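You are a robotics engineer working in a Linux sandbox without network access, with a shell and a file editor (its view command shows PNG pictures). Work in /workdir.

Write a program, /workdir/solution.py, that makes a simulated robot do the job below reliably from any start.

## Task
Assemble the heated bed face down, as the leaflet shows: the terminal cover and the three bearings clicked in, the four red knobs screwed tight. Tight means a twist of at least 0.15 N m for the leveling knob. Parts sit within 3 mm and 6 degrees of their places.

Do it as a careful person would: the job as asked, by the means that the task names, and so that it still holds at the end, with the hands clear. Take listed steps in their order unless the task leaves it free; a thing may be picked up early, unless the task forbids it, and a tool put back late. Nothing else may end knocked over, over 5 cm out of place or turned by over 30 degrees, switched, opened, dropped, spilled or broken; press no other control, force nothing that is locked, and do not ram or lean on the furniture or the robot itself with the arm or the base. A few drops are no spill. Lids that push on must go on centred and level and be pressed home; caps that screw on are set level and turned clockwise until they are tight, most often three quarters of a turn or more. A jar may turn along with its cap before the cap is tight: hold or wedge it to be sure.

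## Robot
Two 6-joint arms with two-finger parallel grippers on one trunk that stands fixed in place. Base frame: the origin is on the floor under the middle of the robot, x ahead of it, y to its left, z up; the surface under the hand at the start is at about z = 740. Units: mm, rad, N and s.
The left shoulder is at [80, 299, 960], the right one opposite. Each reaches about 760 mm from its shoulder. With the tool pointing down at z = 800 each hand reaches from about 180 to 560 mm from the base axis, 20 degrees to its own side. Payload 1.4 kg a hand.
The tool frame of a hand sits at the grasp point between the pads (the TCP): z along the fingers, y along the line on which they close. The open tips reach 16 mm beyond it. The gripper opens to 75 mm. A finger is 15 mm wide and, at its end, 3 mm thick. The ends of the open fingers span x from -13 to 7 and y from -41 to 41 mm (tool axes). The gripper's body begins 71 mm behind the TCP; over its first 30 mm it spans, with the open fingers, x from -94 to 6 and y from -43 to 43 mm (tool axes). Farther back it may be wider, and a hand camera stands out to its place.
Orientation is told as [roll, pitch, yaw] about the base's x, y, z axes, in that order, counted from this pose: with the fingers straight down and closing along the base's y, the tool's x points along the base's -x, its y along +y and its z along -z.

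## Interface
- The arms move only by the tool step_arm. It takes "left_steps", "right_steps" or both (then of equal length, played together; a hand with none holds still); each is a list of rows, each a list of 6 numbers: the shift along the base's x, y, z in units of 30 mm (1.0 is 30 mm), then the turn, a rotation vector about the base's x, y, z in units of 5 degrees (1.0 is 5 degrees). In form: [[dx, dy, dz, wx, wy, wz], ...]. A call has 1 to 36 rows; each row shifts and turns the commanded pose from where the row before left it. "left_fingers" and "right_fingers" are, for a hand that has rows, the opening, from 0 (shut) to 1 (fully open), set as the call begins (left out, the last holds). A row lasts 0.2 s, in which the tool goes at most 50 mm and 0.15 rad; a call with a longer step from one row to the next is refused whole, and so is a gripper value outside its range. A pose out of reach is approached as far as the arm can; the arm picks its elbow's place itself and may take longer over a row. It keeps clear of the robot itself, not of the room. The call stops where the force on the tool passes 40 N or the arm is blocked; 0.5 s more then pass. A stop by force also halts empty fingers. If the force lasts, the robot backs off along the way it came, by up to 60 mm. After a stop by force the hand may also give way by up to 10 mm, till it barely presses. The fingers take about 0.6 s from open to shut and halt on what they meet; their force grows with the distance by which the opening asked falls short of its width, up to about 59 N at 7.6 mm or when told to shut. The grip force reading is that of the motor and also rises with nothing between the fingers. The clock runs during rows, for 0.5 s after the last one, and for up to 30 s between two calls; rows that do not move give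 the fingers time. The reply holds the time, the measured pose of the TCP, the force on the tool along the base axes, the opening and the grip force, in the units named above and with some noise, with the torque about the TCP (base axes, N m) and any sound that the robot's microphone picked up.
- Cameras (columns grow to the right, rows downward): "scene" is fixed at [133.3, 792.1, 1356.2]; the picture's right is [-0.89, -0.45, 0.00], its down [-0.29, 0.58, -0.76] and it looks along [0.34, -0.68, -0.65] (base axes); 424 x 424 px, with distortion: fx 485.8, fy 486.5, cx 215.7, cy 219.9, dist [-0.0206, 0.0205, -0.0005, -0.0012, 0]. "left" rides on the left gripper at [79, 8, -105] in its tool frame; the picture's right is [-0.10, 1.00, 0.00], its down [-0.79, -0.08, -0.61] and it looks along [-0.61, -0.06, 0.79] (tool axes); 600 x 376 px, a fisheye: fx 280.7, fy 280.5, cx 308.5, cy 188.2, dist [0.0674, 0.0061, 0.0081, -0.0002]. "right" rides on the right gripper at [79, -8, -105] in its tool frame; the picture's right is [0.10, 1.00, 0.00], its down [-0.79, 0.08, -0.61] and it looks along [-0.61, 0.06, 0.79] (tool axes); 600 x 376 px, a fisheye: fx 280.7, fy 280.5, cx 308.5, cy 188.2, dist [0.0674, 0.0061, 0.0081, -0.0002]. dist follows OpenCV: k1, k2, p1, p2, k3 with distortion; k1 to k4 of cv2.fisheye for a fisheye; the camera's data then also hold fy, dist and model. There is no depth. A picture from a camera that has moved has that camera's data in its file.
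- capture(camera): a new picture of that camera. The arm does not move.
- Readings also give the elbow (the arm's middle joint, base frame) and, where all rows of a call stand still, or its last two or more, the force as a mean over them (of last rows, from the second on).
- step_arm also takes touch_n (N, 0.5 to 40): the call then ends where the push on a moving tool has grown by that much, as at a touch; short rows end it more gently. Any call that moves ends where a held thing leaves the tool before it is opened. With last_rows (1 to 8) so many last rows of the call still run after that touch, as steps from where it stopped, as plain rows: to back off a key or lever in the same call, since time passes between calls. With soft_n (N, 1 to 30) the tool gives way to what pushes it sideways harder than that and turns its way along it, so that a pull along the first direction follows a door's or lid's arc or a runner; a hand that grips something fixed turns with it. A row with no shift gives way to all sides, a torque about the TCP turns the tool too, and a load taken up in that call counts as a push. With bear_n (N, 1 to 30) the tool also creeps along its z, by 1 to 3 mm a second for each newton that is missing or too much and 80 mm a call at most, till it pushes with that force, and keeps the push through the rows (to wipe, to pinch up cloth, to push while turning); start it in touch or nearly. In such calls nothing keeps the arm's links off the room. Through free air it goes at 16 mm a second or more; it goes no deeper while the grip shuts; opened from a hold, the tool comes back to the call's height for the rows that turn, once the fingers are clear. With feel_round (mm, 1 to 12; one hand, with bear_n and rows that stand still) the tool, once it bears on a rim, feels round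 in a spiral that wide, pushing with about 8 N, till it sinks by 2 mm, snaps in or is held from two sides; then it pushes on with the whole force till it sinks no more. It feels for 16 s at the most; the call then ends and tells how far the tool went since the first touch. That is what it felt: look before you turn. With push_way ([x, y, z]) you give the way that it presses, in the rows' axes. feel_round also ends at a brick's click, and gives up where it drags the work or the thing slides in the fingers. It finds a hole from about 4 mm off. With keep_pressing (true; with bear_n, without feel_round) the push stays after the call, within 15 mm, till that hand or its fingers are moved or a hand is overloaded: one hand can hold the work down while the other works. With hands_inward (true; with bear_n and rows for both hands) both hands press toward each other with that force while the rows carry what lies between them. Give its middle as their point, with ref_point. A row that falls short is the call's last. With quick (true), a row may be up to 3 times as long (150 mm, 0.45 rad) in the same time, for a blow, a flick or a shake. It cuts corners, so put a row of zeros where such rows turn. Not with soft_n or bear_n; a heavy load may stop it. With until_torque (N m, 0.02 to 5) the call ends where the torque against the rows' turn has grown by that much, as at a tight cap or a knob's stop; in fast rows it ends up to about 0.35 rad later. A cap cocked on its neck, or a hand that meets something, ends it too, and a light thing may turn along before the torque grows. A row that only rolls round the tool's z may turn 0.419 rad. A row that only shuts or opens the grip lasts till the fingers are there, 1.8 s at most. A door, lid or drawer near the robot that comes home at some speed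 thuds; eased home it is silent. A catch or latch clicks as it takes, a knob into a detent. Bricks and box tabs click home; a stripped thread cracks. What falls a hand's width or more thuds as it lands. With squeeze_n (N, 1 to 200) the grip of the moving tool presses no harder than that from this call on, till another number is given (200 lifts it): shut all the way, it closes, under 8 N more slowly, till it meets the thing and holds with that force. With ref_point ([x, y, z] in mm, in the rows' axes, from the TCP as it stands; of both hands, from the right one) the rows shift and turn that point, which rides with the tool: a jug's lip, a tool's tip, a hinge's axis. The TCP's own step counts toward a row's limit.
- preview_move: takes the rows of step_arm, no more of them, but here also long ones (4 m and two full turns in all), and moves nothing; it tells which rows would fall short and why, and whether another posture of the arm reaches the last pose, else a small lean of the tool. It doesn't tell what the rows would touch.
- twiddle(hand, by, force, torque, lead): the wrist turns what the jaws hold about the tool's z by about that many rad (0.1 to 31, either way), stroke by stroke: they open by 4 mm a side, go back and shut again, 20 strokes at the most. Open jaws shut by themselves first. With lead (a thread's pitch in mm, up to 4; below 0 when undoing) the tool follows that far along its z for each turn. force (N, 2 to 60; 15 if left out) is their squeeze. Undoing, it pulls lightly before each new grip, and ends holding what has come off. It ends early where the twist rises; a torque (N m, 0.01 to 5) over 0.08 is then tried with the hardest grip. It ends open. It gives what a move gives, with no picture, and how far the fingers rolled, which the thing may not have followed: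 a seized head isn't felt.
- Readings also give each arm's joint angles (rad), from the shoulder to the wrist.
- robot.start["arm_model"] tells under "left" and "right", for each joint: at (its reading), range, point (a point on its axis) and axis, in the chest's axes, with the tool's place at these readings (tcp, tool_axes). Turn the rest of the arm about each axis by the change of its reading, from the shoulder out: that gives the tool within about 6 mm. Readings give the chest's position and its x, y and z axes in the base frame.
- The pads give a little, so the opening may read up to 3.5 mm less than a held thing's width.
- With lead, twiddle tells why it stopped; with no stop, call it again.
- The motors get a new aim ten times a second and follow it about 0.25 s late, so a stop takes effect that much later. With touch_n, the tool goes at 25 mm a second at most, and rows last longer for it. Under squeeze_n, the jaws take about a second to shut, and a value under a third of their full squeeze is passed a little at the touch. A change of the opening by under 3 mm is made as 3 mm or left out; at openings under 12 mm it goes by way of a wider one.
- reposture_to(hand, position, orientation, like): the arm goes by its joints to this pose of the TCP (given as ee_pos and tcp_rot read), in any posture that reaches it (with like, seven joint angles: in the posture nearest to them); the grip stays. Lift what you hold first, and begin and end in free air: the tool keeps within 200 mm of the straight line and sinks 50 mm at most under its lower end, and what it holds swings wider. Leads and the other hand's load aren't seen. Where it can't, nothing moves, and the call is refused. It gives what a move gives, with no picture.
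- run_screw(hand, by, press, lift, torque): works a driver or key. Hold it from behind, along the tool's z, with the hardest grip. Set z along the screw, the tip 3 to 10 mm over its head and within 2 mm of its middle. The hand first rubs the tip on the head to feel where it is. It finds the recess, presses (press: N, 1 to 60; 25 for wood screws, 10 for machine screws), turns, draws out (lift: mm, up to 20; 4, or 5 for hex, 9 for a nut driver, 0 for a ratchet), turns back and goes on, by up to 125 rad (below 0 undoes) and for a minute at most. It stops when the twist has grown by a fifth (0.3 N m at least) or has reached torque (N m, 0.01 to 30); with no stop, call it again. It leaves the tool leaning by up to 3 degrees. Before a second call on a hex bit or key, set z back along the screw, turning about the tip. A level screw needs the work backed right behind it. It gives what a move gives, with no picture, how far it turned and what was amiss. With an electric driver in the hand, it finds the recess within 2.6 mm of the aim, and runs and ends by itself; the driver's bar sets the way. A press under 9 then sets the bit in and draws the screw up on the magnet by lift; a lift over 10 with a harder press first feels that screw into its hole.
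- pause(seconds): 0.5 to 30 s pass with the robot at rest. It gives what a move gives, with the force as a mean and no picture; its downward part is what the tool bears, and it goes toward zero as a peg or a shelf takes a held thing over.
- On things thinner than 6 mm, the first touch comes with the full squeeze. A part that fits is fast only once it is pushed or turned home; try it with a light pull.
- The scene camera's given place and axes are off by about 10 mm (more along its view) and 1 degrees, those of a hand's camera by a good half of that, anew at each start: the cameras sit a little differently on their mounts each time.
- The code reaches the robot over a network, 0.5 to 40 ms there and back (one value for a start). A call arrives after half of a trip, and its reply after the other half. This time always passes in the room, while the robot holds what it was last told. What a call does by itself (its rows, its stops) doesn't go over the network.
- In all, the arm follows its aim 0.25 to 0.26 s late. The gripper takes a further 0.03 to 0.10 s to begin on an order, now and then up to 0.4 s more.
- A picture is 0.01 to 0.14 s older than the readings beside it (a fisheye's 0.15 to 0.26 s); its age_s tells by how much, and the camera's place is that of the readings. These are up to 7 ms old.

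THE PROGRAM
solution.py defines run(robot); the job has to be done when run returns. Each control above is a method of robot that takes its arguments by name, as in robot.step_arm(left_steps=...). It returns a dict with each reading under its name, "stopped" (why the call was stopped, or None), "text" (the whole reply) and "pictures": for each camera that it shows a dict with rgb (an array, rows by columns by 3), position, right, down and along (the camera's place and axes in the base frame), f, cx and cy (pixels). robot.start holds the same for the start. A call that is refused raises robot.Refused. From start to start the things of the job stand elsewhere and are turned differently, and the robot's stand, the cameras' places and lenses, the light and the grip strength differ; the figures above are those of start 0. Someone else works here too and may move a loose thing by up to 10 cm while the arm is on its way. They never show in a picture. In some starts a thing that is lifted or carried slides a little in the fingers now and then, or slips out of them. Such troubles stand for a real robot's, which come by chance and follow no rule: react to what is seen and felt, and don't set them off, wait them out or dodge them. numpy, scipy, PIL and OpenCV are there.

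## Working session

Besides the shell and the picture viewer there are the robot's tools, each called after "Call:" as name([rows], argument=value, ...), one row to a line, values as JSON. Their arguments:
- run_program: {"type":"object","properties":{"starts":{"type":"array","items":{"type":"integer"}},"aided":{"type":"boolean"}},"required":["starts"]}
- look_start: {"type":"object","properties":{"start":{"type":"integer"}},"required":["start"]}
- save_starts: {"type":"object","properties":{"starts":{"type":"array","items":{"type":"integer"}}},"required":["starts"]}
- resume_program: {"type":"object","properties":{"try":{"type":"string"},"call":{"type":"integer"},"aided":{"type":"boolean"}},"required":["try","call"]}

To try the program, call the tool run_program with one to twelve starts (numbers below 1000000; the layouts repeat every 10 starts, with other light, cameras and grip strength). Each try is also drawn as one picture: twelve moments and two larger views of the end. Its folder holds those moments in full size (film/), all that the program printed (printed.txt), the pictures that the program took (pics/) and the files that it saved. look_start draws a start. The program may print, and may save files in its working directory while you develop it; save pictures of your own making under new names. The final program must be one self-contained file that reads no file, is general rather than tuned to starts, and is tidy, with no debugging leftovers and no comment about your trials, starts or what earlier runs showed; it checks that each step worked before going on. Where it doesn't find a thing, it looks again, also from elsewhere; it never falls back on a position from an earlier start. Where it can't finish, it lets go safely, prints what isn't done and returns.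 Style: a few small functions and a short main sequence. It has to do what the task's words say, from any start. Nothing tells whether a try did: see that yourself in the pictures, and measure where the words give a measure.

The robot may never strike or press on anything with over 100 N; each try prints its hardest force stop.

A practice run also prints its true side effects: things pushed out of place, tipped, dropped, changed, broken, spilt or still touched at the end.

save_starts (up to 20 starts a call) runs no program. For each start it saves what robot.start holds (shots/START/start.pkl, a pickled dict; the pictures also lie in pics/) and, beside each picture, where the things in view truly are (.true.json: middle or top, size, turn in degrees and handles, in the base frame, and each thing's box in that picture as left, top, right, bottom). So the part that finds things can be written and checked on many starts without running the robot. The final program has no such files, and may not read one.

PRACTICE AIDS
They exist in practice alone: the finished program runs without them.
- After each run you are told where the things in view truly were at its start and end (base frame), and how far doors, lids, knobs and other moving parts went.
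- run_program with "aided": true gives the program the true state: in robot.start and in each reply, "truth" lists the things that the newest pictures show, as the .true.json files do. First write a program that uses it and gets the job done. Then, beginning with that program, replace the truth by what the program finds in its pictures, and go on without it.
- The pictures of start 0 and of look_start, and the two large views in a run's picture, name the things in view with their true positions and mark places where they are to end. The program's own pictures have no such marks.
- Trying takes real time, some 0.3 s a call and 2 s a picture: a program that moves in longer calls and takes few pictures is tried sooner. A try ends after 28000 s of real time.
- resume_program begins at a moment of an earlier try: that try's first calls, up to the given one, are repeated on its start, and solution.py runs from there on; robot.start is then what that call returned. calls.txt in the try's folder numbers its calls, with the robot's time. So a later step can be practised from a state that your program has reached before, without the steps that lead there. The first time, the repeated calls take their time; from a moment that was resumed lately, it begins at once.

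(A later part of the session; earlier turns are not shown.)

```bash
cd /workdir && cat p8_knobs.py p9_main.py p4_calib.py solution.py dev_full.py harness.py
```

```text
# ---------------------------------------------------------------- tightening
# A knob is turned by the wrist alone, in strokes, while the other hand holds the bed down.

ROLL, LEAD, HOLD, TIGHT = 1.83, 0.7, 12, 0.36      # TIGHT is a reading in N m, of which about 0.1 is friction


def hold_down(bench, arm):
    """Press on the middle of the bed's edge on this arm's side."""
    def tool():
        spots = apply(bench.bed, [(*TERMINAL, 17.5), (0, -79, BED_TOP), (79, 0, BED_TOP), (-79, 0, BED_TOP)])
        spot = max(spots, key=lambda point: point[1] * arm.side)
        return hand(spot, arm.azimuth(spot), 38 * DEG, TIP)

    bench.make_room(arm)
    arm.travel(lifted(tool(), 50), 0)
    bench.look(arm, 8)
    if abs(touch(arm, tool(), TIP)) > 7:
        raise Trouble("the bed could not be held down")
    press(arm, arm.joints, HOLD)


def wrist_path(arm, joints, centre, rolls):
    """Joint angles that keep the pads over the centre while the hand rolls."""
    joints, path = np.array(joints), []
    for joints[5] in rolls:
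        for _ in range(3):
            pad = apply(arm.tool(joints, 0), PAD)
            joints[3:5] += np.linalg.solve(jacobian(arm.base, joints, pad)[:2, 3:5], (centre - pad)[:2])
        path.append(joints.copy())
    return path


def stroke(arm, centre, roll, **options):
    rolls = np.linspace(arm.joints[5], roll, int(abs(roll - arm.joints[5]) / 0.125) + 2)
    return arm.follow(wrist_path(arm, arm.joints, centre, rolls[1:]), **options)


def stroke_start(arm, centre):
    """The tool frame in which a stroke begins; the wrist then stands right over the knob."""
    joints = arm.solve(hand(centre, arm.azimuth(centre), 10.4 * DEG))
    return arm.tool(wrist_path(arm, joints, centre, [ROLL])[0], 0)


def try_tight(arm, centre):
    """Turn on in small steps with a hard grip, as long as the knob resists; returns whether it is tight."""
    arm.grip(0)
    twists = []
    for joints in wrist_path(arm, arm.joints, centre, np.arange(arm.joints[5] - 0.14, -ROLL, -0.14)):
        arm.play([joints] * 3)
        twists.append(arm.reply[arm.name + "_torque"][2])
        dev("twist", arm)  # DEV
        if len(twists) > 1 and min(twists[-2:]) >= TIGHT:
            return True
    return False


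def tighten(bench, arm, at):
    """Run a knob down its screw, stroke by stroke, until it is tight."""
    centre = apply(upright(bench.bed), (*at[:2], 37.5))
    arm.travel(lifted(stroke_start(arm, centre), 30), 46)
    for _ in range(20):
        turns = bench.turns[at]
        knob = locate(View(arm), "knob", lifted(level(*centre[:2]), max(at[2] - LEAD * turns, 25)), 4)
        centre[:2] = knob[:2, 3]
        straddle(arm, stroke_start(arm, centre), 2.0, 20)
        arm.grip(33)
        if arm.width < 33.6:
            raise Trouble("the grip missed the knob")
        stopped = turns > 6.5 or stroke(arm, centre, -ROLL, until_torque=0.2)
        dev("stroke", bench, arm, centre, turns, stopped)  # DEV
        if stopped:
            press(arm.other, arm.other.joints, HOLD)
        tight = stopped and try_tight(arm, centre)
        bench.turns[at] += (ROLL - arm.joints[5]) / (2 * np.pi)
        arm.relax()
        arm.grip(46)
        if tight:
            arm.line(lifted(arm.tool(), 30), 8)
            bench.tight.append(at)
            return
        stroke(arm, centre, ROLL)
    raise Trouble("a knob did not come tight")


def tighten_side(bench, arm):
    """Tighten the two knobs on an arm's side."""
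    seats = sorted(KINDS["knob"].seats, key=lambda at: -arm.side * apply(bench.bed, at)[1])[:2]
    hold_down(bench, arm.other)
    for at in seats:
        if at not in bench.tight:
            tighten(bench, arm, at)
    arm.other.relax()
    arm.other.line(lifted(arm.other.tool(), 40), 8)
    let_go(bench)
# ---------------------------------------------------------------- the job

def get_ready(bench):
    """Calibrate both arms against the bed, and find the parts."""
    bench.bed = None
    for arm in bench.arms:
        bench.make_room(arm)
        bench.bed = calibrate(arm, bench.bed)
    bench.take_stock()


def clear_way(bench):
    """Move the parts aside that lie between the bed and its berth; returns the berth."""
    for attempt in range(4):
        goal, way = berth(bench)
        zone = spanned(np.vstack([corners_of("bed", bench.bed), corners_of("bed", goal)]))
        parts = [part for part in bench.loose if distance_from(relief([part]) > 0)[way].min(initial=99) < 14]
        if not parts:
            return goal
        for kind, place in parts:
            move = plan(bench, kind, place, goal @ frame(KINDS[kind].seats[0]), zone)
            if np.isfinite(move.cost):
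                put_down(bench, move.arm, pick(bench, move))
        bench.take_stock(attempt % 3)
    raise Trouble("the way for the bed could not be cleared")


def bring_bed_near(bench):
    """Slide the bed, by its terminal, to where the arms reach all four screws."""
    goal = clear_way(bench)
    if norm(gap(bench.bed, goal) * (1, 1, 0, 0, 0, 100)) < 10:
        return
    heights = bench.heights(bench.bed)
    cost, index, turn, tilt = cheapest(effort_to_take(bench.arms, "bed", bench.bed, heights)
                                       + effort(bench.arms, "bed", [goal], heights)[0])
    if not np.isfinite(cost):
        raise Trouble("the bed is out of reach")
    arm = bench.arms[index]
    pick(bench, Move(cost, arm, "bed", upright(bench.bed), grips("bed")[turn, tilt], grip_width("bed", turn), goal))
    tool, lag = lifted(goal, 1.5) @ inv(arm.load.hold), np.zeros(3)
    try:
        arm.line(lifted(arm.tool(), 1.5))
        for _ in range(3):
            if norm(gap(arm.tool(), tool)[:2]) > 4:
                arm.line(frame(lag) @ tool, 6)
                lag[:2] = np.clip(lag[:2] + 0.8 * gap(arm.tool(), tool)[:2], -20, 20)
    finally:
        bench.bed = upright(arm.held())
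        release(arm)
    bench.look(arm, 8)
    if norm(gap(bench.bed, goal)[:2]) > 15:
        raise Trouble("the bed did not come along")


def fetch(bench, kind, at):
    """Take the handiest part of a kind with a grip that suits the seat; returns the arm and the part's seat."""
    for _ in range(10):
        seat = bench.bed @ frame(at)
        moves = [plan(bench, kind, place, seat) for other, place in bench.loose if other == kind]
        if not moves:
            raise Trouble("no %s was found" % kind)
        move = min(moves, key=lambda option: option.cost)
        if not np.isfinite(move.cost):
            rake(bench, kind, move.place)
            continue
        goal = pick(bench, move)
        if norm(gap(goal, seat)[:3]) < 1:
            return move.arm, inv(bench.bed) @ goal
        put_down(bench, move.arm, goal)
    raise Trouble("no good grip on the %s was found" % kind)


def on_seat(bench, arm, seat, load):
    """Look whether a part that was in this arm's hand lies on its seat."""
    tool = lifted(bench.bed @ seat, 30) @ inv(load.hold)
    if norm(gap(arm.tool(), tool)[:3]) > 20:
        arm.travel(tool, load.width + 16)
    view = bench.look(arm, 8)
    if load.kind == "bearing":
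        floor = view.pixels(apply(bench.bed @ seat, [(x, 0, 0) for x in range(-12, 13, 2)]))
        dev("floor", view, floor)  # DEV
        return colour_mask(view.colours(floor), "carriage").mean() < 0.3
    found = measure(view, load.kind, bench.bed @ seat, 2, 0.25)
    return found is not None and norm(gap(bench.bed @ seat, found)[:3]) < 3


def mount(bench, kind, at):
    """Put a part on its seat, and click it in if it is of that kind."""
    offsets, snaps, last = itertools.cycle(SEARCH), bench.snaps(), []

    def attempt():
        if not (last and on_seat(bench, *last)):
            arm, seat = fetch(bench, kind, at)
            last[:] = arm, seat, arm.load
            insert(bench, arm, seat, offsets)
            last[2] = arm.load
            release(arm)
            if not on_seat(bench, *last):
                raise Trouble("the %s is not on its seat" % kind)
        arm, seat, load = last
        if kind in ("cover", "bearing") and bench.snaps() == snaps and not click(arm, kind, bench.bed @ seat):
            arm.grip(load.width + 14)
            straddle(arm, bench.bed @ seat @ inv(load.hold), 1.5, 20)
            arm.grip(load.width - 6)
            arm.load = load
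            raise Trouble("the %s did not click in" % kind)
        bench.mounted.append((kind, seat))

    retry(bench, attempt)


def mount_all(bench, kind):
    """Fill all seats of a kind, beginning far from where the parts lie."""
    middle = np.mean([place[:3, 3] for other, place in bench.loose if other == kind] or [bench.bed[:3, 3]], axis=0)
    for at in sorted(KINDS[kind].seats, key=lambda at: -norm(apply(bench.bed, at) - middle)):
        mount(bench, kind, at)


def let_go(bench):
    """Put back what a hand still holds, and take both arms out of the way."""
    for arm in bench.arms:
        arm.relax()
        try:
            if arm.load is not None and arm.width > arm.load.width - 4.5:
                put_down(bench, arm, arm.load.origin)
        except Trouble as trouble:
            print("While letting go:", trouble)
        if arm.width < 70:
            arm.grip(arm.width + 10)
        arm.load = None
    bench.make_room()


def retry(bench, job, *details):
    """Do a job; after any trouble, let go, look round anew and try again, with other grips if it recurs."""
    for attempt in range(6):
        chance = np.random.default_rng(attempt)
        bench.whim = max(attempt - 1, 0) * (chance.random((2, len(TURNS), 1)) + chance.random(len(TILTS)))
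        try:
            if attempt:
                let_go(bench)
            if attempt and bench.table.any():
                bench.take_stock((attempt - 1) % 3)
            return job(*details)
        except Trouble as trouble:
            print("Trouble:", trouble)
            dev("trouble", bench, trouble)  # DEV
    raise Trouble("six tries failed")


STEPS = [("finding the bed and the parts", lambda bench: retry(bench, get_ready, bench)),
         ("bringing the bed within reach", lambda bench: retry(bench, bring_bed_near, bench)),
         ("clicking in the terminal cover", lambda bench: mount_all(bench, "cover")),
         ("putting on the spacers", lambda bench: mount_all(bench, "spacer")),
         ("putting on the carriage", lambda bench: mount_all(bench, "carriage")),
         ("clicking in the bearings", lambda bench: mount_all(bench, "bearing")),
         ("putting on the knobs", lambda bench: mount_all(bench, "knob")),
         ("tightening the left knobs", lambda bench: retry(bench, tighten_side, bench, bench.arms[0])),
         ("tightening the right knobs", lambda bench: retry(bench, tighten_side, bench, bench.arms[1]))]


def run(robot):
    bench = Bench(robot)
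    for number, (_, step) in enumerate(STEPS):
        try:
            step(bench)
        except (Trouble, robot.Refused) as trouble:
            print("Stopped (%s). Not done: %s." % (trouble, "; ".join(name for name, _ in STEPS[number:])))
            break
    else:
        print("The heated bed is assembled.")
    let_go(bench)
# ---------------------------------------------------------------- calibration

ERROR_SPREAD = np.r_[0.02, 0.02, 0.02, 0.05, 0.05, 0.05, 10, 10, 4, 0.003, 0.003, 4, 4, 9, 0.008, 0.008, 0.008]


def adjust(arm, sightings, tips, bed, doubt):
    """Fit the arm's errors to views of the bed and of the fingertips; returns where the bed lies."""
    def place(x):
        return bed @ frame((doubt * x[17], doubt * x[18], 0), (0, 0, doubt * x[19] / 100))

    def misses(x):
        errors, rows = x[:17] * ERROR_SPREAD, [x]
        for view, seen in sightings:
            found = arm.tool(view.joints, view.way, errors) @ arm.eye(errors) @ seen
            rows.append(gap(place(x), found) / np.repeat([0.6, 0.0025], 3))
        if tips is not None:
            rows.append((sightings[0][0].project(apply(inv(arm.eye(errors)), TIPS)) - tips).ravel() / 0.3)
        return np.concatenate(rows)

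    x = least_squares(misses, np.r_[arm.errors / ERROR_SPREAD, 0, 0, 0], loss="soft_l1", f_scale=2, xtol=1e-3).x
    arm.errors = x[:17] * ERROR_SPREAD
    return place(x)


def aimed(arm, spot, distance, tilt, roll, lean=0.0, row=-0.3):
    """A tool frame from which the camera sees the spot at that distance, clear of the fingers."""
    out = spot[:2] - arm.base[:2]
    turn = spin(2, np.arctan2(out[1], out[0])) @ spin(1, -tilt) @ spin(0, lean) @ spin(2, roll) @ DOWN
    sight = apply(arm.eye(), distance * np.array([0, np.sin(row), np.cos(row)]))
    return frame(spot) @ turn @ frame(-sight)


def find_bed(arm, known):
    """Look round till the bed is in view; returns about where it lies, and the pictures."""
    for shift in range(3):
        views = survey(arm, shift)
        beds = [found for view in views for found in sight_bed(view)]
        if beds or known is not None:
            return upright(max(beds, key=lambda found: found[1])[0]) if beds else known, views
    raise Trouble("the bed was not found")


def calibrate(arm, known):
    """Look at the bed from many sides to learn where the arm truly is; returns where the bed lies.

    Where the other arm has placed the bed already (known), this arm takes that place over.
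    """
    (bed, views), sightings, scatter = find_bed(arm, known), [], np.random.default_rng(0)
    for roll in np.array([0, -25, -60, -100, -80, -40, -10, 10, 50, 80, 100, 60, 20, 0]) * DEG * arm.side:
        for _ in range(60):
            tool = aimed(arm, bed[:3, 3], scatter.uniform(220, 360), scatter.uniform(0, 0.7), roll,
                         scatter.uniform(-0.35, 0.35), scatter.uniform(-0.35, -0.15))
            if np.isfinite(arm.strain(tool)) and min(tool[2, 3], (tool @ arm.eye())[2, 3] - 30) > TABLE + 85:
                break
        else:
            continue
        arm.travel(tool)
        view = View(arm)
        views.append(view)
        found, share = fit(view, bed_outline, bed, (30, 30, 15, 0.08, 0.08, 0.15), 14 if sightings[2:] else 40)
        if share > 0.45:
            sightings.append((view, inv(view.camera) @ found))
            bed = adjust(arm, sightings, fingertips(views), bed, 30)
    if len(sightings) < 6:
        raise Trouble("the bed was seen too seldom to calibrate the %s arm" % arm.name)
    return bed if known is None else adjust(arm, sightings, fingertips(views), known, 0)
import sys
sys.path.insert(0,'/workdir')
import os
os.environ['OMP_NUM_THREADS']='1'
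import harness
S=harness.load()
from devlog import *
def main(robot):
    bench,k=begin(robot,abort=6)
    steps(bench,k)
def run(robot): harness.drive(main,robot)
import sys
sys.path.insert(0,'/workdir')
import os
os.environ['OMP_NUM_THREADS']='1'
import harness
S=harness.load()
from devlog import *
def main(robot):
    bench,k=begin(robot,abort=3)
    steps(bench,k)
def run(robot): harness.drive(main,robot)
import pickle,sys,glob,numpy as np,types,time,traceback
sys.path.insert(0,'/workdir')
np.set_printoptions(precision=3,suppress=True,linewidth=170)
def build():
    return '\n\n'.join(open(f).read() for f in sorted(glob.glob('/workdir/p[0-9]_*.py')))
def load():
    m=types.ModuleType('sol');sys.modules['sol']=m;src=build();open('/workdir/sol.py','w').write(src);exec(compile(src,'/workdir/sol.py','exec'),m.__dict__);return m
class Proxy:
    def __init__(s,robot): s._r=robot;s.start=robot.start;s.Refused=robot.Refused;s.log=[('start',{},robot.start)];s.truth=robot.start.get('truth')
    def __getattr__(s,n):
        if n.startswith('_'): raise AttributeError(n)
        f=getattr(s._r,n)
        def g(**kw):
            r=f(**kw);s.truth=r.get('truth',s.truth);q={k:v for k,v in r.items() if k!='text' or n!='capture'}
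            if 'pictures' in q: q['pictures']={c:{k:v for k,v in p.items() if k!='rgb'} for c,p in q['pictures'].items()}
            s.log.append((n,kw,q));return r
        return g
    def save(s): pickle.dump(s.log,open('log.pkl','wb'))
    def __getstate__(s): return {}
def drive(fn,robot):
    p=Proxy(robot);old=sys.stdout;sys.stdout=open('o.txt','w',buffering=1)
    try: fn(p)
    except BaseException: traceback.print_exc(file=sys.stdout)
    finally: sys.stdout=old;p.save()
    print(''.join(open('o.txt').readlines()[-3:])[-400:])
```

```bash
cd /workdir && cat p2_vision.py p3_things.py
```

```text
# ---------------------------------------------------------------- pictures

FINGER = np.array([(5, 0, 16), (5, 3.5, 16), (-3, 0, 16), (-13, 0, 0), (7, 8, -15), (7, 22, -42),
                   (7, 24, -62), (7, 0, -62), (-60, 0, -62)], float)
TIPS = np.array([(4.1, -40.45, 16), (4.1, 40.45, 16)])
WOOD = np.array([195, 155, 107])
TINTS = {"dull": (-1, 0, 1), "rough": (-1, 0, 1), "steel": (-1.7, 0, 1.7), "line": (0, 0, 1), "red": (1, -1.3, 0),
         "brass": (0, 1, 0), "dark": (0, -1, 0), "teal": (-1, 1, 0), "lime": (-0.5, 1, -0.5)}


class View:
    """A picture of a hand camera, with the arm's state when it was taken."""

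    def __init__(self, arm):
        picture = arm.robot.capture(camera=arm.name)["pictures"][arm.name]
        self.raw = np.ascontiguousarray(picture["rgb"], np.uint8)
        self.focal = np.array([picture["f"], picture["fy"]])
        self.centre, self.dist = np.array([picture["cx"], picture["cy"]]), picture["dist"]
        self.arm, self.joints, self.way, self.width = arm, arm.joints, arm.way, arm.width
        self.refresh()
        red, green, blue = self.raw[::4, ::4].reshape(-1, 3).T.astype(float)
        wood = (red > 110) & (red < 250) & (green > 0.68 * red) & (green < 0.95 * red) & (blue < 0.8 * green)
        if wood.mean() > 0.05:
            arm.balance = np.float32(WOOD / np.median([red[wood], green[wood], blue[wood]], axis=1))
        self.balance = arm.balance

    @property
    def rgb(self):
        return self.raw * self.balance

    def refresh(self):
        """Place the camera by the arm's calibration, and mark what the gripper hides."""
        self.tool = self.arm.tool(self.joints, self.way)
        self.camera = self.tool @ self.arm.eye()
        hidden = np.zeros(self.raw.shape[:2], np.uint8)
        for side in (-1, 1):
            finger = (FINGER + (0, self.width / 2, 0)) * (1, side, 1)
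            corners = self.project(apply(inv(self.arm.eye()), finger))
            cv2.fillConvexPoly(hidden, cv2.convexHull(corners.round().astype(np.int32)), 255)
        hidden[int(corners[6, 1]) + 8:, 100:520] = 255
        self.hidden = cv2.dilate(hidden, np.ones((7, 7), np.uint8))
        self.hidden[[0, 1, 2, -3, -2, -1]] = self.hidden[:, [0, 1, 2, -3, -2, -1]] = 255

    def hide(self, place, bodies):
        """Mark what these convex bodies cover."""
        seen, covered = inv(self.camera) @ place, np.zeros_like(self.hidden)
        for corners in bodies:
            start, end = silhouette(corners, inv(seen)[:3, 3]).transpose(1, 0, 2)
            rim = self.project(apply(seen, np.linspace(start, end, 6, axis=1).reshape(-1, 3)))
            cv2.fillPoly(covered, [rim.round().astype(np.int32)], 255)
        self.hidden = self.hidden | cv2.dilate(covered, np.ones((9, 9), np.uint8))

    def bend(self, angle):
        return angle * np.polyval([*self.dist[::-1], 1], angle ** 2)

    def project(self, points):
        """Pixels of points in the camera's frame."""
        radius = norm(points[..., :2], axis=-1, keepdims=True) + 1e-9
        return self.focal * points[..., :2] / radius * self.bend(np.arctan2(radius, points[..., 2:])) + self.centre

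    def pixels(self, points):
        return self.project(apply(inv(self.camera), points))

    def on_plane(self, pixels, height):
        """Where the lines of sight through these pixels cross a level plane."""
        flat = (np.asarray(pixels, float) - self.centre) / self.focal
        radius = norm(flat, axis=-1, keepdims=True) + 1e-9
        angles = np.linspace(0, 1.4, 500)
        angle = np.interp(radius, self.bend(angles), angles)
        rays = np.concatenate([flat / radius * np.sin(angle), np.cos(angle)], -1) @ self.camera[:3, :3].T
        return self.camera[:3, 3] + rays * (height - self.camera[2, 3]) / np.minimum(rays[..., 2:], -1e-3)

    def colours(self, pixels):
        return sample(self.raw, pixels) * self.balance

    def free(self, pixels):
        return sample(self.hidden, pixels) == 0


def sample(image, pixels):
    spots = np.asarray(pixels, np.float32).reshape(-1, 2)
    padded = np.resize(spots, (len(spots) // 512 + 1, 512, 2))
    values = cv2.remap(image, padded, None, cv2.INTER_LINEAR, borderMode=cv2.BORDER_REPLICATE)
    return values.reshape(-1, *image.shape[2:])[:len(spots)].reshape(*np.shape(pixels)[:-1], *image.shape[2:])


def is_wood(rgb):
    red, green, blue = np.moveaxis(rgb, -1, 0)
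    return (red > 75) & (red - blue > 0.27 * red) & (green > 0.64 * red) & (green < 0.95 * red)


def fingertips(views):
    """Pixels of the two open fingertips: the places that are dark in all these views."""
    red, tips = np.sort([view.rgb[120:205, :, 0] for view in views], axis=0)[-2], []
    for column in (228, 382):
        window = red[:, column - 28:column + 28]
        dark = np.percentile(window, 3)
        cover = np.clip((200 - window) / (200 - dark) * 1.6 - 0.3, 0, 1)
        width = cover.sum(1)
        row = len(width) - int(np.argmax(width[::-1] <= 3))
        if not 5 < row < 75:
            return None
        below = cover[row + 1:row + 4].sum(0)
        tips.append((column - 28 + below @ np.arange(56) / below.sum(),
                     120 + row - (width[row] - 3) / (width[row] - width[row - 1])))
    return np.array(tips)


# ---------------------------------------------------------------- outlines
# An outline is a list of (segments, tint). Seen from the camera, each segment has
# the side that is stronger in that tint on its left; a "line" is a thin white line.

def ring(radius, height, count=24, at=(0, 0)):
    angles = np.arange(count) * 2 * np.pi / count
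    return np.c_[at[0] + radius * np.cos(angles), at[1] + radius * np.sin(angles), np.full(count, height)]


def cylinder(radius, low, high, count=24, at=(0, 0)):
    return np.vstack([ring(radius, low, count, at), ring(radius, high, count, at)])


def block(length, width, low, high, at=(0, 0)):
    return np.array(list(itertools.product((at[0] - length / 2, at[0] + length / 2),
                                           (at[1] - width / 2, at[1] + width / 2), (low, high))), float)


def loop(corners):
    return np.stack([corners, np.roll(corners, -1, 0)], 1)


def silhouette(corners, eye):
    """The rim of a convex body."""
    along = corners.mean(0) - eye
    right = np.cross(along, (0.3, 0.1, 1))
    axes = np.array([right / norm(right), np.cross(right, along) / norm(right) / norm(along)])
    flat = (corners - eye) @ axes.T / ((corners - eye) @ along)[:, None]
    return loop(corners[ConvexHull(flat).vertices])


def plate(corners, thickness, eye):
    """The rim of a flat plate: its lower edge where its side is in view, else its upper edge."""
    segments = loop(np.c_[corners, np.full(len(corners), thickness)])
    outward = np.cross(segments[:, 1] - segments[:, 0], (0, 0, 1))
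    segments[((eye - segments[:, 0]) * outward).sum(1) > 0, :, 2] = 0
    return segments


def cluster(boxes, eye):
    """The rim of a body made of upright boxes."""
    rims = np.vstack([silhouette(box, eye) for box in boxes])
    cuts = np.linspace(rims[:, 0], rims[:, 1], 5, axis=1)
    pieces = np.stack([cuts[:, :-1], cuts[:, 1:]], 2).reshape(-1, 2, 3)
    outward = np.cross(pieces.mean(1) - eye, pieces[:, 1] - pieces[:, 0])
    rays = (pieces.mean(1) - eye + 0.6 * outward / norm(outward, axis=1, keepdims=True))[:, None]
    low, high = (np.min(boxes, 1) - eye) / rays, (np.max(boxes, 1) - eye) / rays
    return pieces[(np.minimum(low, high).max(2) > np.maximum(low, high).min(2)).all(1)]


def edge_points(view, seen, segments, spacing):
    """Points along segments, and their pixels and outward normals; seen is the thing in the camera."""
    ends = view.project(apply(seen, segments))
    reach = np.r_[0, np.cumsum(np.minimum(norm(ends[:, 1] - ends[:, 0], axis=1), 300) + 1e-6)]
    place = np.interp(np.arange(spacing / 2, reach[-1], spacing), reach, np.arange(len(reach)))
    start, run = segments[place.astype(int), 0], np.diff(segments, axis=1)[place.astype(int), 0]
    points = start + run * (place % 1)[:, None]
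    pixels = view.project(apply(seen, points))
    ahead = view.project(apply(seen, points + run * 0.01)) - pixels
    return points, pixels, ahead[:, ::-1] * (-1, 1) / (norm(ahead, axis=1, keepdims=True) + 1e-12)


def length_in_view(view, outline, place):
    """How many pixels of an outline the picture would show."""
    seen = inv(view.camera) @ place
    segments = np.vstack([segments for segments, _ in outline(inv(seen)[:3, 3])])
    return view.free(edge_points(view, seen, segments, 1)[1]).sum()


def find_edges(view, pixels, normals, tint, reach):
    """How far along its normal each edge lies, and how strong it is."""
    steps = np.arange(-reach - 2, reach + 2.01, 0.5)
    spots = pixels[:, None] + steps[:, None] * normals[:, None]
    across = normals[:, None, ::-1] * (1, -1)
    profile = sum(view.colours(spots + k * across) for k in (-1, 0, 1)) @ TINTS[tint] / 3
    if tint == "line":
        strength = 2 * (profile[:, 3:-3] - np.maximum(profile[:, :-6], profile[:, 6:]))
    else:
        strength = profile[:, 1:-5] - profile[:, 5:-1]
    strength = strength * view.free(spots[:, 3:-3])
    steps, rows = steps[3:-3], np.arange(len(pixels))
    best = np.argmax((strength * (1 - 0.3 * (steps / (reach + 0.5)) ** 2))[:, 1:-1], 1) + 1
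    before, peak, after = (strength[rows, best + k] for k in (-1, 0, 1))
    fine = np.clip(0.5 * (before - after) / np.minimum(before - 2 * peak + after, -1e-6), -1, 1)
    return steps[best] + 0.5 * fine, peak * ((before != 0) & (after != 0))


def fit(view, outline, guess, spread, reach):
    """Fit an outline to a picture, from a guess that is good to spread (in the thing's own axes).

    Returns the thing's frame and the share of its visible outline that was found.
    """
    start, shift, share = inv(view.camera) @ guess, np.zeros(6), 0
    spread, probe = np.array(spread, float), np.repeat([0.1, 0.001], 3)
    reaches = [reach * 0.7 ** k for k in range(12) if reach * 0.7 ** k > 2.2] + [2, 2, 2]
    for reach in np.ceil(reaches):
        seen, found, visible = start @ frame(shift[:3], shift[3:]), [], 0
        for segments, tint in outline(inv(seen)[:3, 3]):
            if not len(segments) or tint == ("rough" if reach < 3 else "line"):
                continue
            points, pixels, normals = edge_points(view, seen, segments, 2 if reach < 4 else 4)
            free = view.free(pixels)
            if free.any():
                offset, strength = find_edges(view, pixels[free], normals[free], tint, reach)
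                found.append(np.c_[points[free], pixels[free] + offset[:, None] * normals[free],
                                   normals[free]][strength > 16])
                visible += free.sum()
        found = np.vstack(found + [np.zeros((0, 7))])
        if len(found) < 8:
            return guess, 0

        def misses(x):
            pixels = view.project(apply(start @ frame(x[:3], x[3:]), found[:, :3]))
            return ((pixels - found[:, 3:5]) * found[:, 5:]).sum(1)

        for scale in (reach / 2, reach / 3, reach / 5):
            miss = misses(shift)
            jac = np.array([misses(shift + step) - miss for step in np.diag(probe)]).T / probe
            weight = 1 / (1 + (miss / scale) ** 2) / max(reach / 2, 1) ** 2
            shift -= np.linalg.solve(jac.T * weight @ jac + np.diag(spread ** -2.0),
                                     jac.T * weight @ miss + shift / spread ** 2)
        share = (abs(misses(shift)) < 0.9).sum() / max(visible, 20)
    return guess @ frame(shift[:3], shift[3:]), share
# ---------------------------------------------------------------- the things
# Each thing's frame lies in the middle of its underside, as it stands on the table.

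CORNERS = np.array([(1, 1), (-1, 1), (-1, -1), (1, -1)], float)
SCREWS, TERMINAL, HOLDERS = 75.33 * CORNERS, (0, 75), [(-28.2, 36.1), (28.2, 36.1), (0, -36.1)]
BED_TOP, PLATE_TOP = 4.0, 3.0
LIME = [block(34, 13.7, PLATE_TOP, 24.8)] + [box for at in np.array(HOLDERS) for box in (
    [block(53.1, 23, PLATE_TOP, 5, at)] + [block(3, 23, PLATE_TOP, 9, at + (x, 0)) for x in (-25.05, 25.05)]
    + [block(8.2, 3.4, PLATE_TOP, 15.8, at + corner * (19, 9.8)) for corner in CORNERS])]
SHAPES = {
    "cover": [block(31.6, 21.6, 0, 13.45)], "spacer": [cylinder(7.96, 0.3, 17.65)], "knob": [cylinder(18, 2.2, 12.6)],
    "bearing": [cylinder(7.5, -22.5, 22.5)[:, [2, 0, 1]] + (0, 0, 7.5)],
    "carriage": [block(112, 100, 0, PLATE_TOP), block(104, 94, 0, 16), LIME[0]] + [
        np.vstack([cylinder(9.25, 0, PLATE_TOP, 12, screw * share) for share in (0.55, 1)]) for screw in SCREWS],
    "bed": [block(180, 180, 0, BED_TOP), block(24, 14, 0, 14, TERMINAL)] + [cylinder(2, 0, 46, 8, at) for at in SCREWS]}


def bed_outline(eye):
    """The rim, which is only roughly seen where its side mirrors the table, and the white line near it."""
    rim, line = plate(90 * CORNERS, BED_TOP, eye), loop(np.c_[86.55 * CORNERS, np.full(4, BED_TOP)])
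    near = rim[:, 0, 2] == 0
    return [(rim[~near], "dull"), (rim[near] + (0, 0, 2), "rough"), (line + 0.03 * (line[:, ::-1] - line), "line")]


def plate_outline(eye):
    """The carriage's plate with its four round-ended arms."""
    angles = np.linspace(-40.4, 139.6, 9) * DEG
    quarter = np.vstack([(56, 38.15), SCREWS[0] + 9.25 * np.c_[np.cos(angles), np.sin(angles)], (41.5, 50.05)])
    rim = np.vstack([quarter, quarter[::-1] * (-1, 1), -quarter, quarter[::-1] * (1, -1)])
    return [(plate(rim, PLATE_TOP, eye), "dull")]


def knob_outline(eye):
    """The scalloped rim, low where it faces the eye and high where it doesn't, and the brass nut."""
    rim = loop(ring(1, 0, 72) * (18.05 - abs(np.sin(np.arange(72) * np.pi / 6)))[:, None])
    middle = rim.mean(1)[:, :2]
    facing = ((eye[:2] - middle) * middle).sum(1) / norm(middle, axis=1) / norm(eye[:2] - middle, axis=1)
    rim[..., 2] = np.where(facing > 0, 2.2, 12.6)[:, None]
    return [(rim[abs(facing) > 0.3], "red"), (loop(ring(3.85, 12.55)), "brass")]


def bearing_outline(eye):
    """The band of the steel that doesn't mirror the table, and the dark end if it is in view."""
    angles, sight = np.arange(0, 360, 3) * DEG, ((0, 0, 7.5) - eye) / norm((0, 0, 7.5) - eye)
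    facing = sight[1] * np.cos(angles) + sight[2] * np.sin(angles)
    sky = angles[(facing < 0) & (sight[2] > 2 * facing * np.sin(angles))]
    band = silhouette(np.array([(x, 7.5 * np.cos(angle), 7.5 + 7.5 * np.sin(angle)) for x in (-22.5, 22.5)
                                for angle in np.linspace(sky[0], sky[-1], 7)]), eye)
    if abs(eye[0]) < 22.5 + 0.25 * norm(eye):
        return [(band, "steel")]
    end = ring(6.5, 22.5 * np.sign(eye[0]))[:, [2, 0, 1]] + (0, 0, 7.5)
    return [(band[(band[..., 0] * eye[0] < 0).any(1)], "steel"), (silhouette(end, eye), "dark")]


OUTLINES = {"cover": lambda eye: [(silhouette(SHAPES["cover"][0], eye), "teal")],
            "spacer": lambda eye: [(silhouette(SHAPES["spacer"][0], eye), "red")],
            "carriage": lambda eye: [(cluster(LIME, eye), "lime")],
            "knob": knob_outline, "bearing": bearing_outline, "bed": bed_outline}


# ---------------------------------------------------------------- finding them

ON_TABLE, ROUGHLY = (15, 15, 1, 0.005, 0.005, 0.3), (20, 20, 20, 0.06, 0.06, 0.15)
PATCH_SIZES = {"cover": (17, 36), "spacer": (11, 27), "knob": (20, 45), "bearing": (13, 34)}


def best_fit(view, outline, guess, yaws, spread, reach):
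    return max((fit(view, outline, guess @ spin(2, yaw * DEG), spread, reach) for yaw in yaws), key=lambda f: f[1])


def colour_mask(rgb, kind):
    red, green, blue = np.moveaxis(rgb, -1, 0)
    reddish = red - 1.6 * green > 12
    return {"knob": reddish & (green < 0.29 * red), "spacer": reddish & (green >= 0.29 * red),
            "cover": (green - red > 25) & (blue > 0.72 * green),
            "carriage": (green > red + 10) & (red > 0.55 * green) & (blue < 0.5 * green),
            "bearing": (red - blue < 0.25 * red) & (abs(green - red) < 25)}[kind]


def patches(view, kind):
    """Patches of the kind's colour: their points just over the table, their size, and the shares of their
    surroundings that are in view and that are wood."""
    rgb = view.rgb
    mask = (colour_mask(rgb, kind) & (view.hidden == 0)).astype(np.uint8)
    mask = cv2.morphologyEx(cv2.morphologyEx(mask, cv2.MORPH_CLOSE, np.ones((3, 3))), cv2.MORPH_OPEN, np.ones((2, 2)))
    count, labels, stats, _ = cv2.connectedComponentsWithStats(mask)
    wood, found = is_wood(rgb), []
    for label in range(1, count):
        if 15 < stats[label, cv2.CC_STAT_AREA] < 9000:
            patch = (labels == label).astype(np.uint8)
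            around = cv2.dilate(patch, np.ones((11, 11))) > cv2.dilate(patch, np.ones((5, 5)))
            points = view.on_plane(np.argwhere(patch)[:, ::-1], TABLE + 8)
            distance = norm(points.mean(0) - view.camera[:3, 3])
            shown = view.hidden[around] == 0
            if distance < 750 and shown.mean() > 0.45:
                found.append((points, np.sqrt(len(points)) * distance / view.focal[0], shown.mean(),
                              wood[around][shown].mean()))
    return found


def sight(view, kind):
    """Frames of the loose things of a kind that a picture shows, each with how well it fits."""
    if kind == "carriage":
        return sight_carriage(view)
    found = []
    for points, size, shown, wood in patches(view, kind):
        if PATCH_SIZES[kind][0] < size < PATCH_SIZES[kind][1] and wood > 0.4:
            yaws = {"spacer": [0], "knob": [0, 15]}.get(kind, range(0, 180, 30))
            reach = np.clip(1200 / norm(points.mean(0) - view.camera[:3, 3]), 3, 8)
            place, share = best_fit(view, OUTLINES[kind], level(*points.mean(0)[:2]), yaws, ON_TABLE, reach)
            found += [(place, share * shown ** 2)] if share > 0.6 else []
    return found


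def sight_carriage(view):
    """The carriage, from the outline of its plate round the lime holders."""
    lime = [points for points, size, shown, _ in patches(view, "carriage") if size > 10 and shown > 0.85]
    found = []
    for points in sorted(lime, key=len)[-2:]:
        near = np.vstack([other for other in lime if norm(other.mean(0) - points.mean(0)) < 90])
        guess = level(*(near.min(0) + near.max(0))[:2] / 2)
        place, share = best_fit(view, plate_outline, guess, range(0, 90, 15), ON_TABLE, 14)
        if share > 0.4:
            found.append(best_fit(view, OUTLINES["carriage"], place, range(0, 360, 90), (2, 2, 1, 0.005, 0.005, 0.03), 3))
    return [(place, share) for place, share in found if share > 0.55]


def sight_bed(view):
    """The bed: a square that isn't wood with wood all round it, and the terminal on one side."""
    pixels = view.pixels(GRID)
    free = view.free(pixels).astype(np.float32)
    wood = is_wood(view.colours(pixels)) * free
    best = (0, None)
    for yaw in np.arange(0, 90, 10) * DEG:
        spots = np.stack(np.meshgrid(*[np.arange(-42, 43) * CELL] * 2, indexing="ij"), -1) @ spin(2, yaw)[:2, :2]
        inside, border = (np.float32(part / part.sum()) for part in
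                          (abs(spots).max(-1) < 85, abs(abs(spots).max(-1) - 107) < 12))
        score = cv2.filter2D(free - wood, -1, inside) + cv2.filter2D(wood, -1, border)
        x, y, _ = GRID[np.unravel_index(score.argmax(), score.shape)]
        best = max(best, (score.max(), level(x, y, yaw)), key=lambda pair: pair[0])
    if best[0] < 1.35:
        return []
    place, _ = fit(view, bed_outline, best[1], ROUGHLY, 12)
    calibrated = view.arm.errors.any()
    place, share = fit(view, bed_outline, *((upright(place), ON_TABLE) if calibrated else (place, ROUGHLY)), 5)
    turned = [place @ spin(2, k * np.pi / 2) for k in range(4)]
    green = [(view.colours(view.pixels(apply(m, block(12, 6, 10, 10, TERMINAL)))) @ TINTS["teal"]).mean() for m in turned]
    return [(turned[np.argmax(green)], share)] if share > 0.4 and max(green) > 20 else []


def survey(arm, shift=0):
    """Pictures of the arm's half of the table; a shift gives other points of view."""
    views = []
    for swing, tilt, out in ((22, 0, 280), (20, 10, 430), (-10, 14, 470), (-36, 14, 470), (-42, 0, 300), (-10, 0, 270)):
        above = frame(arm.base * (1, 1, 0)) @ spin(2, (swing + 6 * shift) * DEG * arm.side)
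        arm.travel(above @ frame((out, 0, TABLE + 200 - 25 * shift)) @ spin(1, -tilt * DEG) @ DOWN, 75)
        views.append(View(arm))
    return views


def gather(views, kind):
    """Where these pictures show things of a kind, the surest first."""
    seen = [(place, share / norm(place[:3, 3] - view.camera[:3, 3])) for view in views for place, share in sight(view, kind)]
    things = []
    for place, weight in sorted(seen, key=lambda pair: -pair[1]):
        same = [thing for thing in things if norm(thing[0][:2, 3] - place[:2, 3]) < 18]
        if same:
            same[0][1] += weight
        else:
            things.append([place, weight])
    return [upright(place) for place, _ in sorted(things, key=lambda thing: -thing[1])]


# ---------------------------------------------------------------- maps of the table

CELL = 4.0
GRID = np.stack(np.meshgrid(np.arange(100, 900, CELL), np.arange(-700, 700, CELL), [TABLE], indexing="ij"), -1)[:, :, 0]


def cells(points):
    """Rows and columns of the map under these points."""
    spots = np.clip(np.round((points[..., :2] - GRID[0, 0, :2]) / CELL), 0, np.array(GRID.shape[:2]) - 1).astype(int)
    return spots[..., 0], spots[..., 1]


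def spanned(points):
    """The cells within the hull of these points."""
    hull = cv2.convexHull(np.stack(cells(points)[::-1], -1).astype(np.int32))
    return cv2.fillConvexPoly(np.zeros(GRID.shape[:2], np.uint8), hull, 1) > 0


def distance_from(mask):
    return cv2.distanceTransform((~mask).astype(np.uint8), cv2.DIST_L2, 5) * CELL


def corners_of(kind, place):
    return apply(place, np.vstack(SHAPES[kind]))


def relief(things):
    """How high these things stand over each cell."""
    heights = np.zeros(GRID.shape[:2])
    for kind, place in things:
        for body in SHAPES[kind]:
            heights = np.maximum(heights, spanned(apply(place, body)) * (apply(place, body)[:, 2].max() - TABLE))
    return heights


def bare_wood(view):
    """The cells that a picture shows to be bare."""
    pixels = view.pixels(GRID)
    return view.free(pixels) & is_wood(view.colours(pixels)) & (norm(GRID - view.camera[:3, 3], axis=-1) < 700)
```

```bash
cd /workdir && cat devlog.py summ.sh bsum.sh mo.py t51.py t52.py rep.py ed.py; ls runs | tail -30; ./summ.sh 055
```

```text
"""DEV hooks: logging, overlays, checkpoints"""
import pickle,time,os,json,numpy as np,cv2
import sol as S
from sol import *
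import dbg
from dbg import overlay,NAMES
from PIL import Image
R=[None];BASE=[0];T0=time.time();ABORT=[99];NT=[0]
def call(): return BASE[0]+len(R[0].log)-1
def f6(g): return np.array2string((g*np.repeat([1,57.3],3)).round(1),separator=',').replace(' ','')
def pic(view,items,tag):
    im=overlay(view,items,sc=2,mask=True);os.makedirs('o',exist_ok=True);Image.fromarray(im).save('o/%04d_%s.jpg'%(call(),tag),quality=85)
def tr(kind,near=None):
    L=[t for t in (R[0].truth or []) if t['name']==NAMES[kind]]
    if not L: return ''
    t=min(L,key=lambda t:norm(np.array(t['centre'])-near));return 'T%s y%d t%d'%([int(x) for x in t['centre']],t['yaw'],t['tilt'])
def st(a):
    r=a.reply;n=a.name
    return 'F%s T%s w%.1f/%d dq%s %s %s'%(np.round(r.get(n+'_mean force',r[n+'_wrist_force'])).astype(int).tolist(),r[n+'_torque'][2],a.width,r[n+'_finger_force'],((a.aim-a.joints)*1000).round().astype(int).tolist(),r['stopped'] or '',r.get('heard') or '')
def P(*a): print(call(),*a)
def dev(tag,*a):
    if tag=='locate':
        v,kind,g,p,s=a;P(' locate',kind,f6(gap(g,p)),'%.2f'%s,'w%.1f'%v.width,tr(kind,p[:3,3]+(0,0,7)));pic(v,[(OUTLINES[kind],p)],'loc_'+kind)
    elif tag=='stock':
        b=a[0];P('stock bed',b.bed[:2,3].round(),round(heading(b.bed)/DEG),' '.join('%s%s'%(k[:2],p[:2,3].round().astype(int).tolist()) for k,p in b.loose).replace(', ',','))
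    elif tag=='look':
        v,h,b0,b,s=a;P('  look',f6(gap(upright(b0),b)),'%.2f'%s,length_in_view(v,holders_outline if h else bed_outline,b));l=v.arm.load
        pic(v,[(holders_outline if h else bed_outline,b)]+([(OUTLINES[l.kind],v.tool@l.hold)] if l else []),'look')
    elif tag=='load':
        v,e,f,s,sh=a;P('  load',f6(gap(e,f)),'%.2f shift %.1f w%.1f'%(s,sh,v.width))
    elif tag=='floor':
        v,f=a;P('  floor %.2f'%colour_mask(v.colours(f),'carriage').mean(),tr('bearing',v.on_plane(f[6],TABLE+34)))
    elif tag=='hold':
        v,c,f=a;P('  hold',(v.tool[:3,:3].T@gap(c,f)[:3]).round(1))
    elif tag=='rake':
        arm,t,p=a;P(' RAKE',arm.name,'tilt %.0f roll %.0f'%(np.arccos(-t[2,2])/DEG,arm.joints[5]/DEG),apply(arm.tool(),TIP).round(),p.round(),st(arm))
    elif tag=='move':
        b,m=a;t=m.place@m.grip;P('MOVE',m.kind,m.arm.name,'cost %.1f tilt %.0f roll %.0f w%.0f'%(m.cost,np.arccos(-t[2,2])/DEG,m.arm.solve(t)[5]/DEG,m.width),m.place[:2,3].round(),'->',m.goal[:3,3].round(),'t %.0f real %.0f'%(m.arm.reply['t'],time.time()-T0))
    elif tag=='miss':
        m,w=a;P('  miss',(m[:3]+w*m[2])[:2].round(2),'h %.1f'%m[2],f6(m).split(',',3)[3])
    elif tag=='dab':
        arm,x,y,d=a;P(' DAB',x,y,'%.1f'%d,st(arm))
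    elif tag=='seated':
        P(' seated',f6(a[1]),st(a[0]))
    elif tag=='placed':
        v,kind,g=a;p,s=fit(v,OUTLINES[kind],g,(2,2,.5,.003,.003,.03),4);P(' placed',f6(np.r_[(inv(g)@p)[:3,3],0,0,0]),'%.2f'%s,tr(kind,g[:3,3]));pic(v,[(OUTLINES[kind],p)],'placed')
    elif tag=='press':
        arm,f,t=a;P('  press',f,gap(t,arm.tool())[:3].round(1),st(arm))
    elif tag=='twist':
        P('   twist q5 %.2f'%a[0].joints[5],st(a[0]))
    elif tag=='stroke':
        b,arm,c,turns,stopped=a;o=b.arms[arm is b.arms[0]]
        P(' stroke %.2f'%turns,(apply(arm.tool(),PAD)-c).round(1),'q5 %.2f'%arm.joints[5],st(arm),stopped or '','| other',np.round(arm.reply[o.name+'_wrist_force']))
    elif tag=='trouble':
        NT[0]+=1;P('TROUBLE',a[1])
        if NT[0]>=ABORT[0]: raise SystemExit('abort')
    else: P(tag,*a)
S.dev=dev
def save(bench,k):
    pickle.dump((bench,k,call()),open('step%d.pkl'%k,'wb'));P('== step',k,'t %.0f real %.0f'%(max(a.reply['t'] for a in bench.arms),time.time()-T0))
def begin(robot,path=None,abort=3):
    R[0]=robot;ABORT[0]=abort
    if path is None: return Bench(robot),0
    bench,k,BASE[0]=pickle.load(open('/workdir/runs/'+path,'rb'))
    for a in bench.arms: a.robot=robot
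    return bench,k
def steps(bench,first,last=99):
    try:
        for k in range(first,min(last,len(STEPS))):
            STEPS[k][1](bench);save(bench,k+1)
        let_go(bench);print('DONE')
    finally: print('\n\n')
#!/bin/bash
# compact summary of runs: summ.sh RUNNO [starts]
n=$1; shift
for d in ${@:-$(ls -d /workdir/runs/${n}_* | sed 's/.*start//')}; do printf "\n== $d:"; awk '
/DAB/{printf "."; next}
/MOVE/{printf " %s%s",substr($3,1,2),($0~/ 740\.\]/)?">":""; next}
/RAKE/{printf " R"; next}
/ press .*snap/{printf " snap%s",$3; next}
/ stroke /{next}
/ twist /{tw=$0; sub(/.*\] T/,"",tw); sub(/ .*/,"",tw); next}
/ locate knob/&&tw!=""{printf " T%s",tw; tw=""}
/ load /{if($6>2)printf " sh%s/%s",$6,$4; next}
/TROUBLE/{$2="";printf "\n   !%s\n  ",substr($0,1,110); next}
/Error|^While/{printf "\n   !%s",$0; next}
/== step/{last=$0; if($4==9)printf "\n   calls %s t %s real %s",$1,$6,$8}' /workdir/runs/${n}_start$d/o.txt; done; echo
n=$1; shift
for s in "$@"; do printf "\n== $s"; awk '/== step 5/{p=1} /== step 6/{p=0} !p{next} /MOVE/{if($0!~/ 740\.\]/)printf "\n %s %s t%s r%s:",$1,substr($4,1,1),$8,$10}  /DAB/{printf " %s,%s:%s%s",$3,$4,$5,($0~/snap/)?"S":""} /seated/{split($3,a,",");printf " z%s%s",a[3],($0~/snap/)?"S":""} / press .*snap/{printf " snap%s",$3} /TROUBLE/{printf " !%s",$6$7$8}' runs/${n}_start$s/o.txt; done | cut -c1-200
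# mo.py cols x0 y0 x1 y1 scale run:call ... -> v/a.png  (crops of overlays; coordinates in camera pixels)
import sys,glob,numpy as np,cv2
from PIL import Image
cols=int(sys.argv[1]);x0,y0,x1,y1=map(int,sys.argv[2:6]);sc=float(sys.argv[6]);ims=[]
for a in sys.argv[7:]:
    r,c=a.split(':');r=r.replace('_','_start');f=sorted(glob.glob(f'runs/{r}/o/{int(c):04d}_*'))[-1]
    im=np.array(Image.open(f))[2*y0:2*y1,2*x0:2*x1];im=cv2.resize(im,None,fx=sc/2,fy=sc/2,interpolation=cv2.INTER_AREA)
    cv2.putText(im,a,(3,14),0,0.5,(255,255,0),1);ims.append(im)
h,w=ims[0].shape[:2];W=np.zeros((h*((len(ims)+cols-1)//cols),w*cols,3),np.uint8)
for k,i in enumerate(ims): W[k//cols*h:k//cols*h+h,k%cols*w:k%cols*w+w]=i
Image.fromarray(W).save('v/a.png')
import harness;S=harness.load()
from sol import *
import pickle,time
S.dev=lambda *a:None
for s in (43,45,47,42):
    b,k,c=pickle.load(open(f'runs/054_start{s}/step{5 if s!=42 else 1}.pkl','rb'));b.whim=0
    for kind,p in b.loose:
        e=effort_to_take(b.arms,kind,p,b.heights(p)).min()
        if e>9:
            t0=time.time()
            try: arm,t,pull=plan_rake(b,kind,p);print(s,kind,p[:2,3].round(),round(heading(p)/DEG),'take %.1f'%e,arm.name,'tilt %.0f'%(np.arccos(-t[2,2])/DEG),arm.solve(t).round(2),pull.round(),'%.1fs'%(time.time()-t0))
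            except Trouble as ex: print(s,p[:2,3],ex)
import pickle,sys
L=pickle.load(open(f'runs/{sys.argv[1]}/log.pkl','rb'));last=None
for i,(n,kw,r) in enumerate(L):
    for t in r.get('truth') or []:
        if t['name']==sys.argv[2]:
            c=[round(x) for x in t['centre']]+[round(t['yaw'])]
            if last is None or max(abs(a-b) for a,b in zip(c,last))>1: print(i,n,c);last=c
    ks=[k for k in r if 'out of reach' in k]
    if ks: print(i,n,{k:r[k] for k in ks})
"""replay a logged run: rebuild Views with the arm's state"""
import harness,pickle,glob,json,os
S=harness.load()
from sol import *
from dbg import *
from PIL import Image
class Fake:
    Refused=Exception
def replay(run,last=99999,first=0):
    L=pickle.load(open(f'runs/{run}/log.pkl','rb'));r=Fake();r.start=L[0][2]
    A={n:Arm(r,n) for n in('left','right')};V=[]
    files=sorted((f for f in glob.glob(f'runs/{run}/pics/*.png') if not os.path.basename(f).startswith('000')),key=lambda f:int(os.path.basename(f).split('_')[0]))
    for i,(n,kw,q) in enumerate(L[1:],1):
        if i>last: break
        if n=='capture' and i<first: V.append(None)
        elif n=='capture':
            c=kw['camera'];p=dict(q['pictures'][c]);p['rgb']=np.array(Image.open(files[len(V)]).convert('RGB'))
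            r.capture=lambda camera:{'pictures':{c:p}}
            v=View(A[c]);v.call=i;V.append(v)
        else:
            for h in A:
                if h+'_steps' in kw or kw.get('hand')==h: A[h].take(q)
    return A,[v for v in V if v]
def sub(f,a,b):
    s=open(f).read();assert s.count(a)==1,(f,a,s.count(a));open(f,'w').write(s.replace(a,b))
050_start39
051_start30
051_start33
052_start30
052_start31
052_start37
052_start39
053_start30
054_start40
054_start41
054_start42
054_start43
054_start44
054_start45
054_start46
054_start47
054_start48
054_start49
055_start50
055_start51
055_start52
055_start53
055_start54
055_start55
055_start56
055_start57
055_start58
055_start59
055_start64
055_start66

== 50: kn> kn> be> co. snap22 sp. sp. sp. sp> sp. ca. be.. snap18 be. sh2.7/0.51.. sh3.0/0.35 sh2.2/0.44....
   !666  the bearing did not go on
   be. snap18 be> be sh3.8/0.51 sh3.6/0.55 sh3.5/0.63.......
   !956  the bearing did not go on
   be sh3.8/0.43. sh2.5/0.64 sh2.9/0.59... snap22 kn. kn. kn. kn. T0.48 T0.49 T0.5
   calls 1606 t 2595 real 4899
== 51: co> sp> be> co sh2.4/1.00. snap14 sp. sp.. sp sh3.3/1.00.. sp. ca. be. snap22 be.. snap22 be. snap22 kn. kn sh5.0/1.00. kn. kn. T0.43 T0.46 T0.46
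   calls 1195 t 2120 real 4032
== 52: sp> kn> be> R R
   !207  the left arm fell short of a pose
   R R co> co. snap18 sp. sp. sp. sp. ca.. be.. sh2.8/0.77.... snap22 be. snap18 be. snap22 kn
   !874  the knob is not where it should be
   kn. kn. kn. kn. T0.42 T0.49 T0.48
   calls 1444 t 2441 real 4423
== 53: co> sp>
   !144  the spacer is not where it should be
   sp> sp> be> co. snap18 sp... sp. sp... sp. ca. be. snap22 R R R R R R R R R R R R R R R R R R R R
   !1062  no good grip on the bearing was found
   R R R R R R be> be..
   !1329  the bearing did not click in
   be..... R R R R R R
   !1624  no bearing was found
  
   !1652  no bearing was found
   be
   !1684  the bearing is not where it should be
  
== 54: sp> kn> be> co. snap26 sp. sp. sp. sp. ca. be...... snap22 be> be sh3.2/0.60... R R R R be> be... snap22 kn. kn. kn. kn. T0.46 T0.46 T0.46
   calls 1486 t 2514 real 4555
== 55: be> co. snap26 sp. sp.. sp. sp
   !339  the spacer is not where it should be
   sp.. ca. be...... sh2.4/0.54.
   !592  the bearing did not go on
   be sh2.4/0.69.......
   !921  the bearing did not go on
   be sh4.2/0.31... snap22 be...... snap18 R R R R R R R R R R be> be. snap22 kn. kn. kn. kn. T0.43 T0.44 T0.44
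   calls 2038 t 3221 real 5459
== 56: kn> be> co sh3.4/0.77.. snap18 sp. sp.. sp> sp. sp> sp.. ca sh5.9/0.65. be.......
   !801  the bearing did not go on
   be.......
   !1053  the bearing did not go on
   be.......
   !1336  the bearing did not go on
   be.......
   !1576  the bearing did not go on
   be
   !1637  stopped in row 10 (left hand): the held thing left the tool; the commanded pose is now the measured one
   be. snap14 be. snap18 be> be sh2.2/0.68. sh2.9/0.43 sh3.2/0.44.. sh3.3/0.44....
   !2111  the bearing did not go on
  
== 57: be> co. snap18 sp> sp. sp. sp. sp. ca. be> be. sh2.5/0.77......
   !746  the bearing did not go on
   be.. snap18 be> be. snap18 be> be. snap18 kn. kn. kn. kn. T0.52 T0.07 T0.06 T0.08 T0.46 T0.43
   calls 1652 t 2604 real 4751
== 58:
   !37  the bed was not found
  
   !76  the bed was not found
  
   !115  the bed was not found
  
   !154  the bed was not found
  
   !193  the bed was not found
  
   !232  the bed was not found
  
== 59: be> kn> be> co. snap26 sp. sp. sp. sp. ca. be. snap22 be. snap18 be. snap18 kn. kn. kn. kn. T0.43 T0.44 T0.49
   calls 1197 t 2109 real 4093
== 64: sp> kn> be> co. snap18 sp. sp. sp. sp. ca sh5.7/0.84.......
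   !636  the carriage did not go on
   ca.......
   !942  the carriage did not go on
   ca
   !1015  the bed is not where it should be
   ca. be. snap22 be> be. snap22 R R be> be... snap22 kn. kn. kn. kn. T0.5 T0.46 T0.53
   calls 1944 t 3039 real 5277
== 66: kn> be> co. snap18 sp. sp.. sp> sp. sp> sp...... ca. be
   !583  the bearing is not where it should be
   be....... snap22 be.. snap26 be> be sh3.3/0.21. sh5.2/0.21.. snap22 kn. kn. kn. kn sh3.1/0.99. T0.52 T0.45 T0.45
   calls 1490 t 2488 real 4568
```

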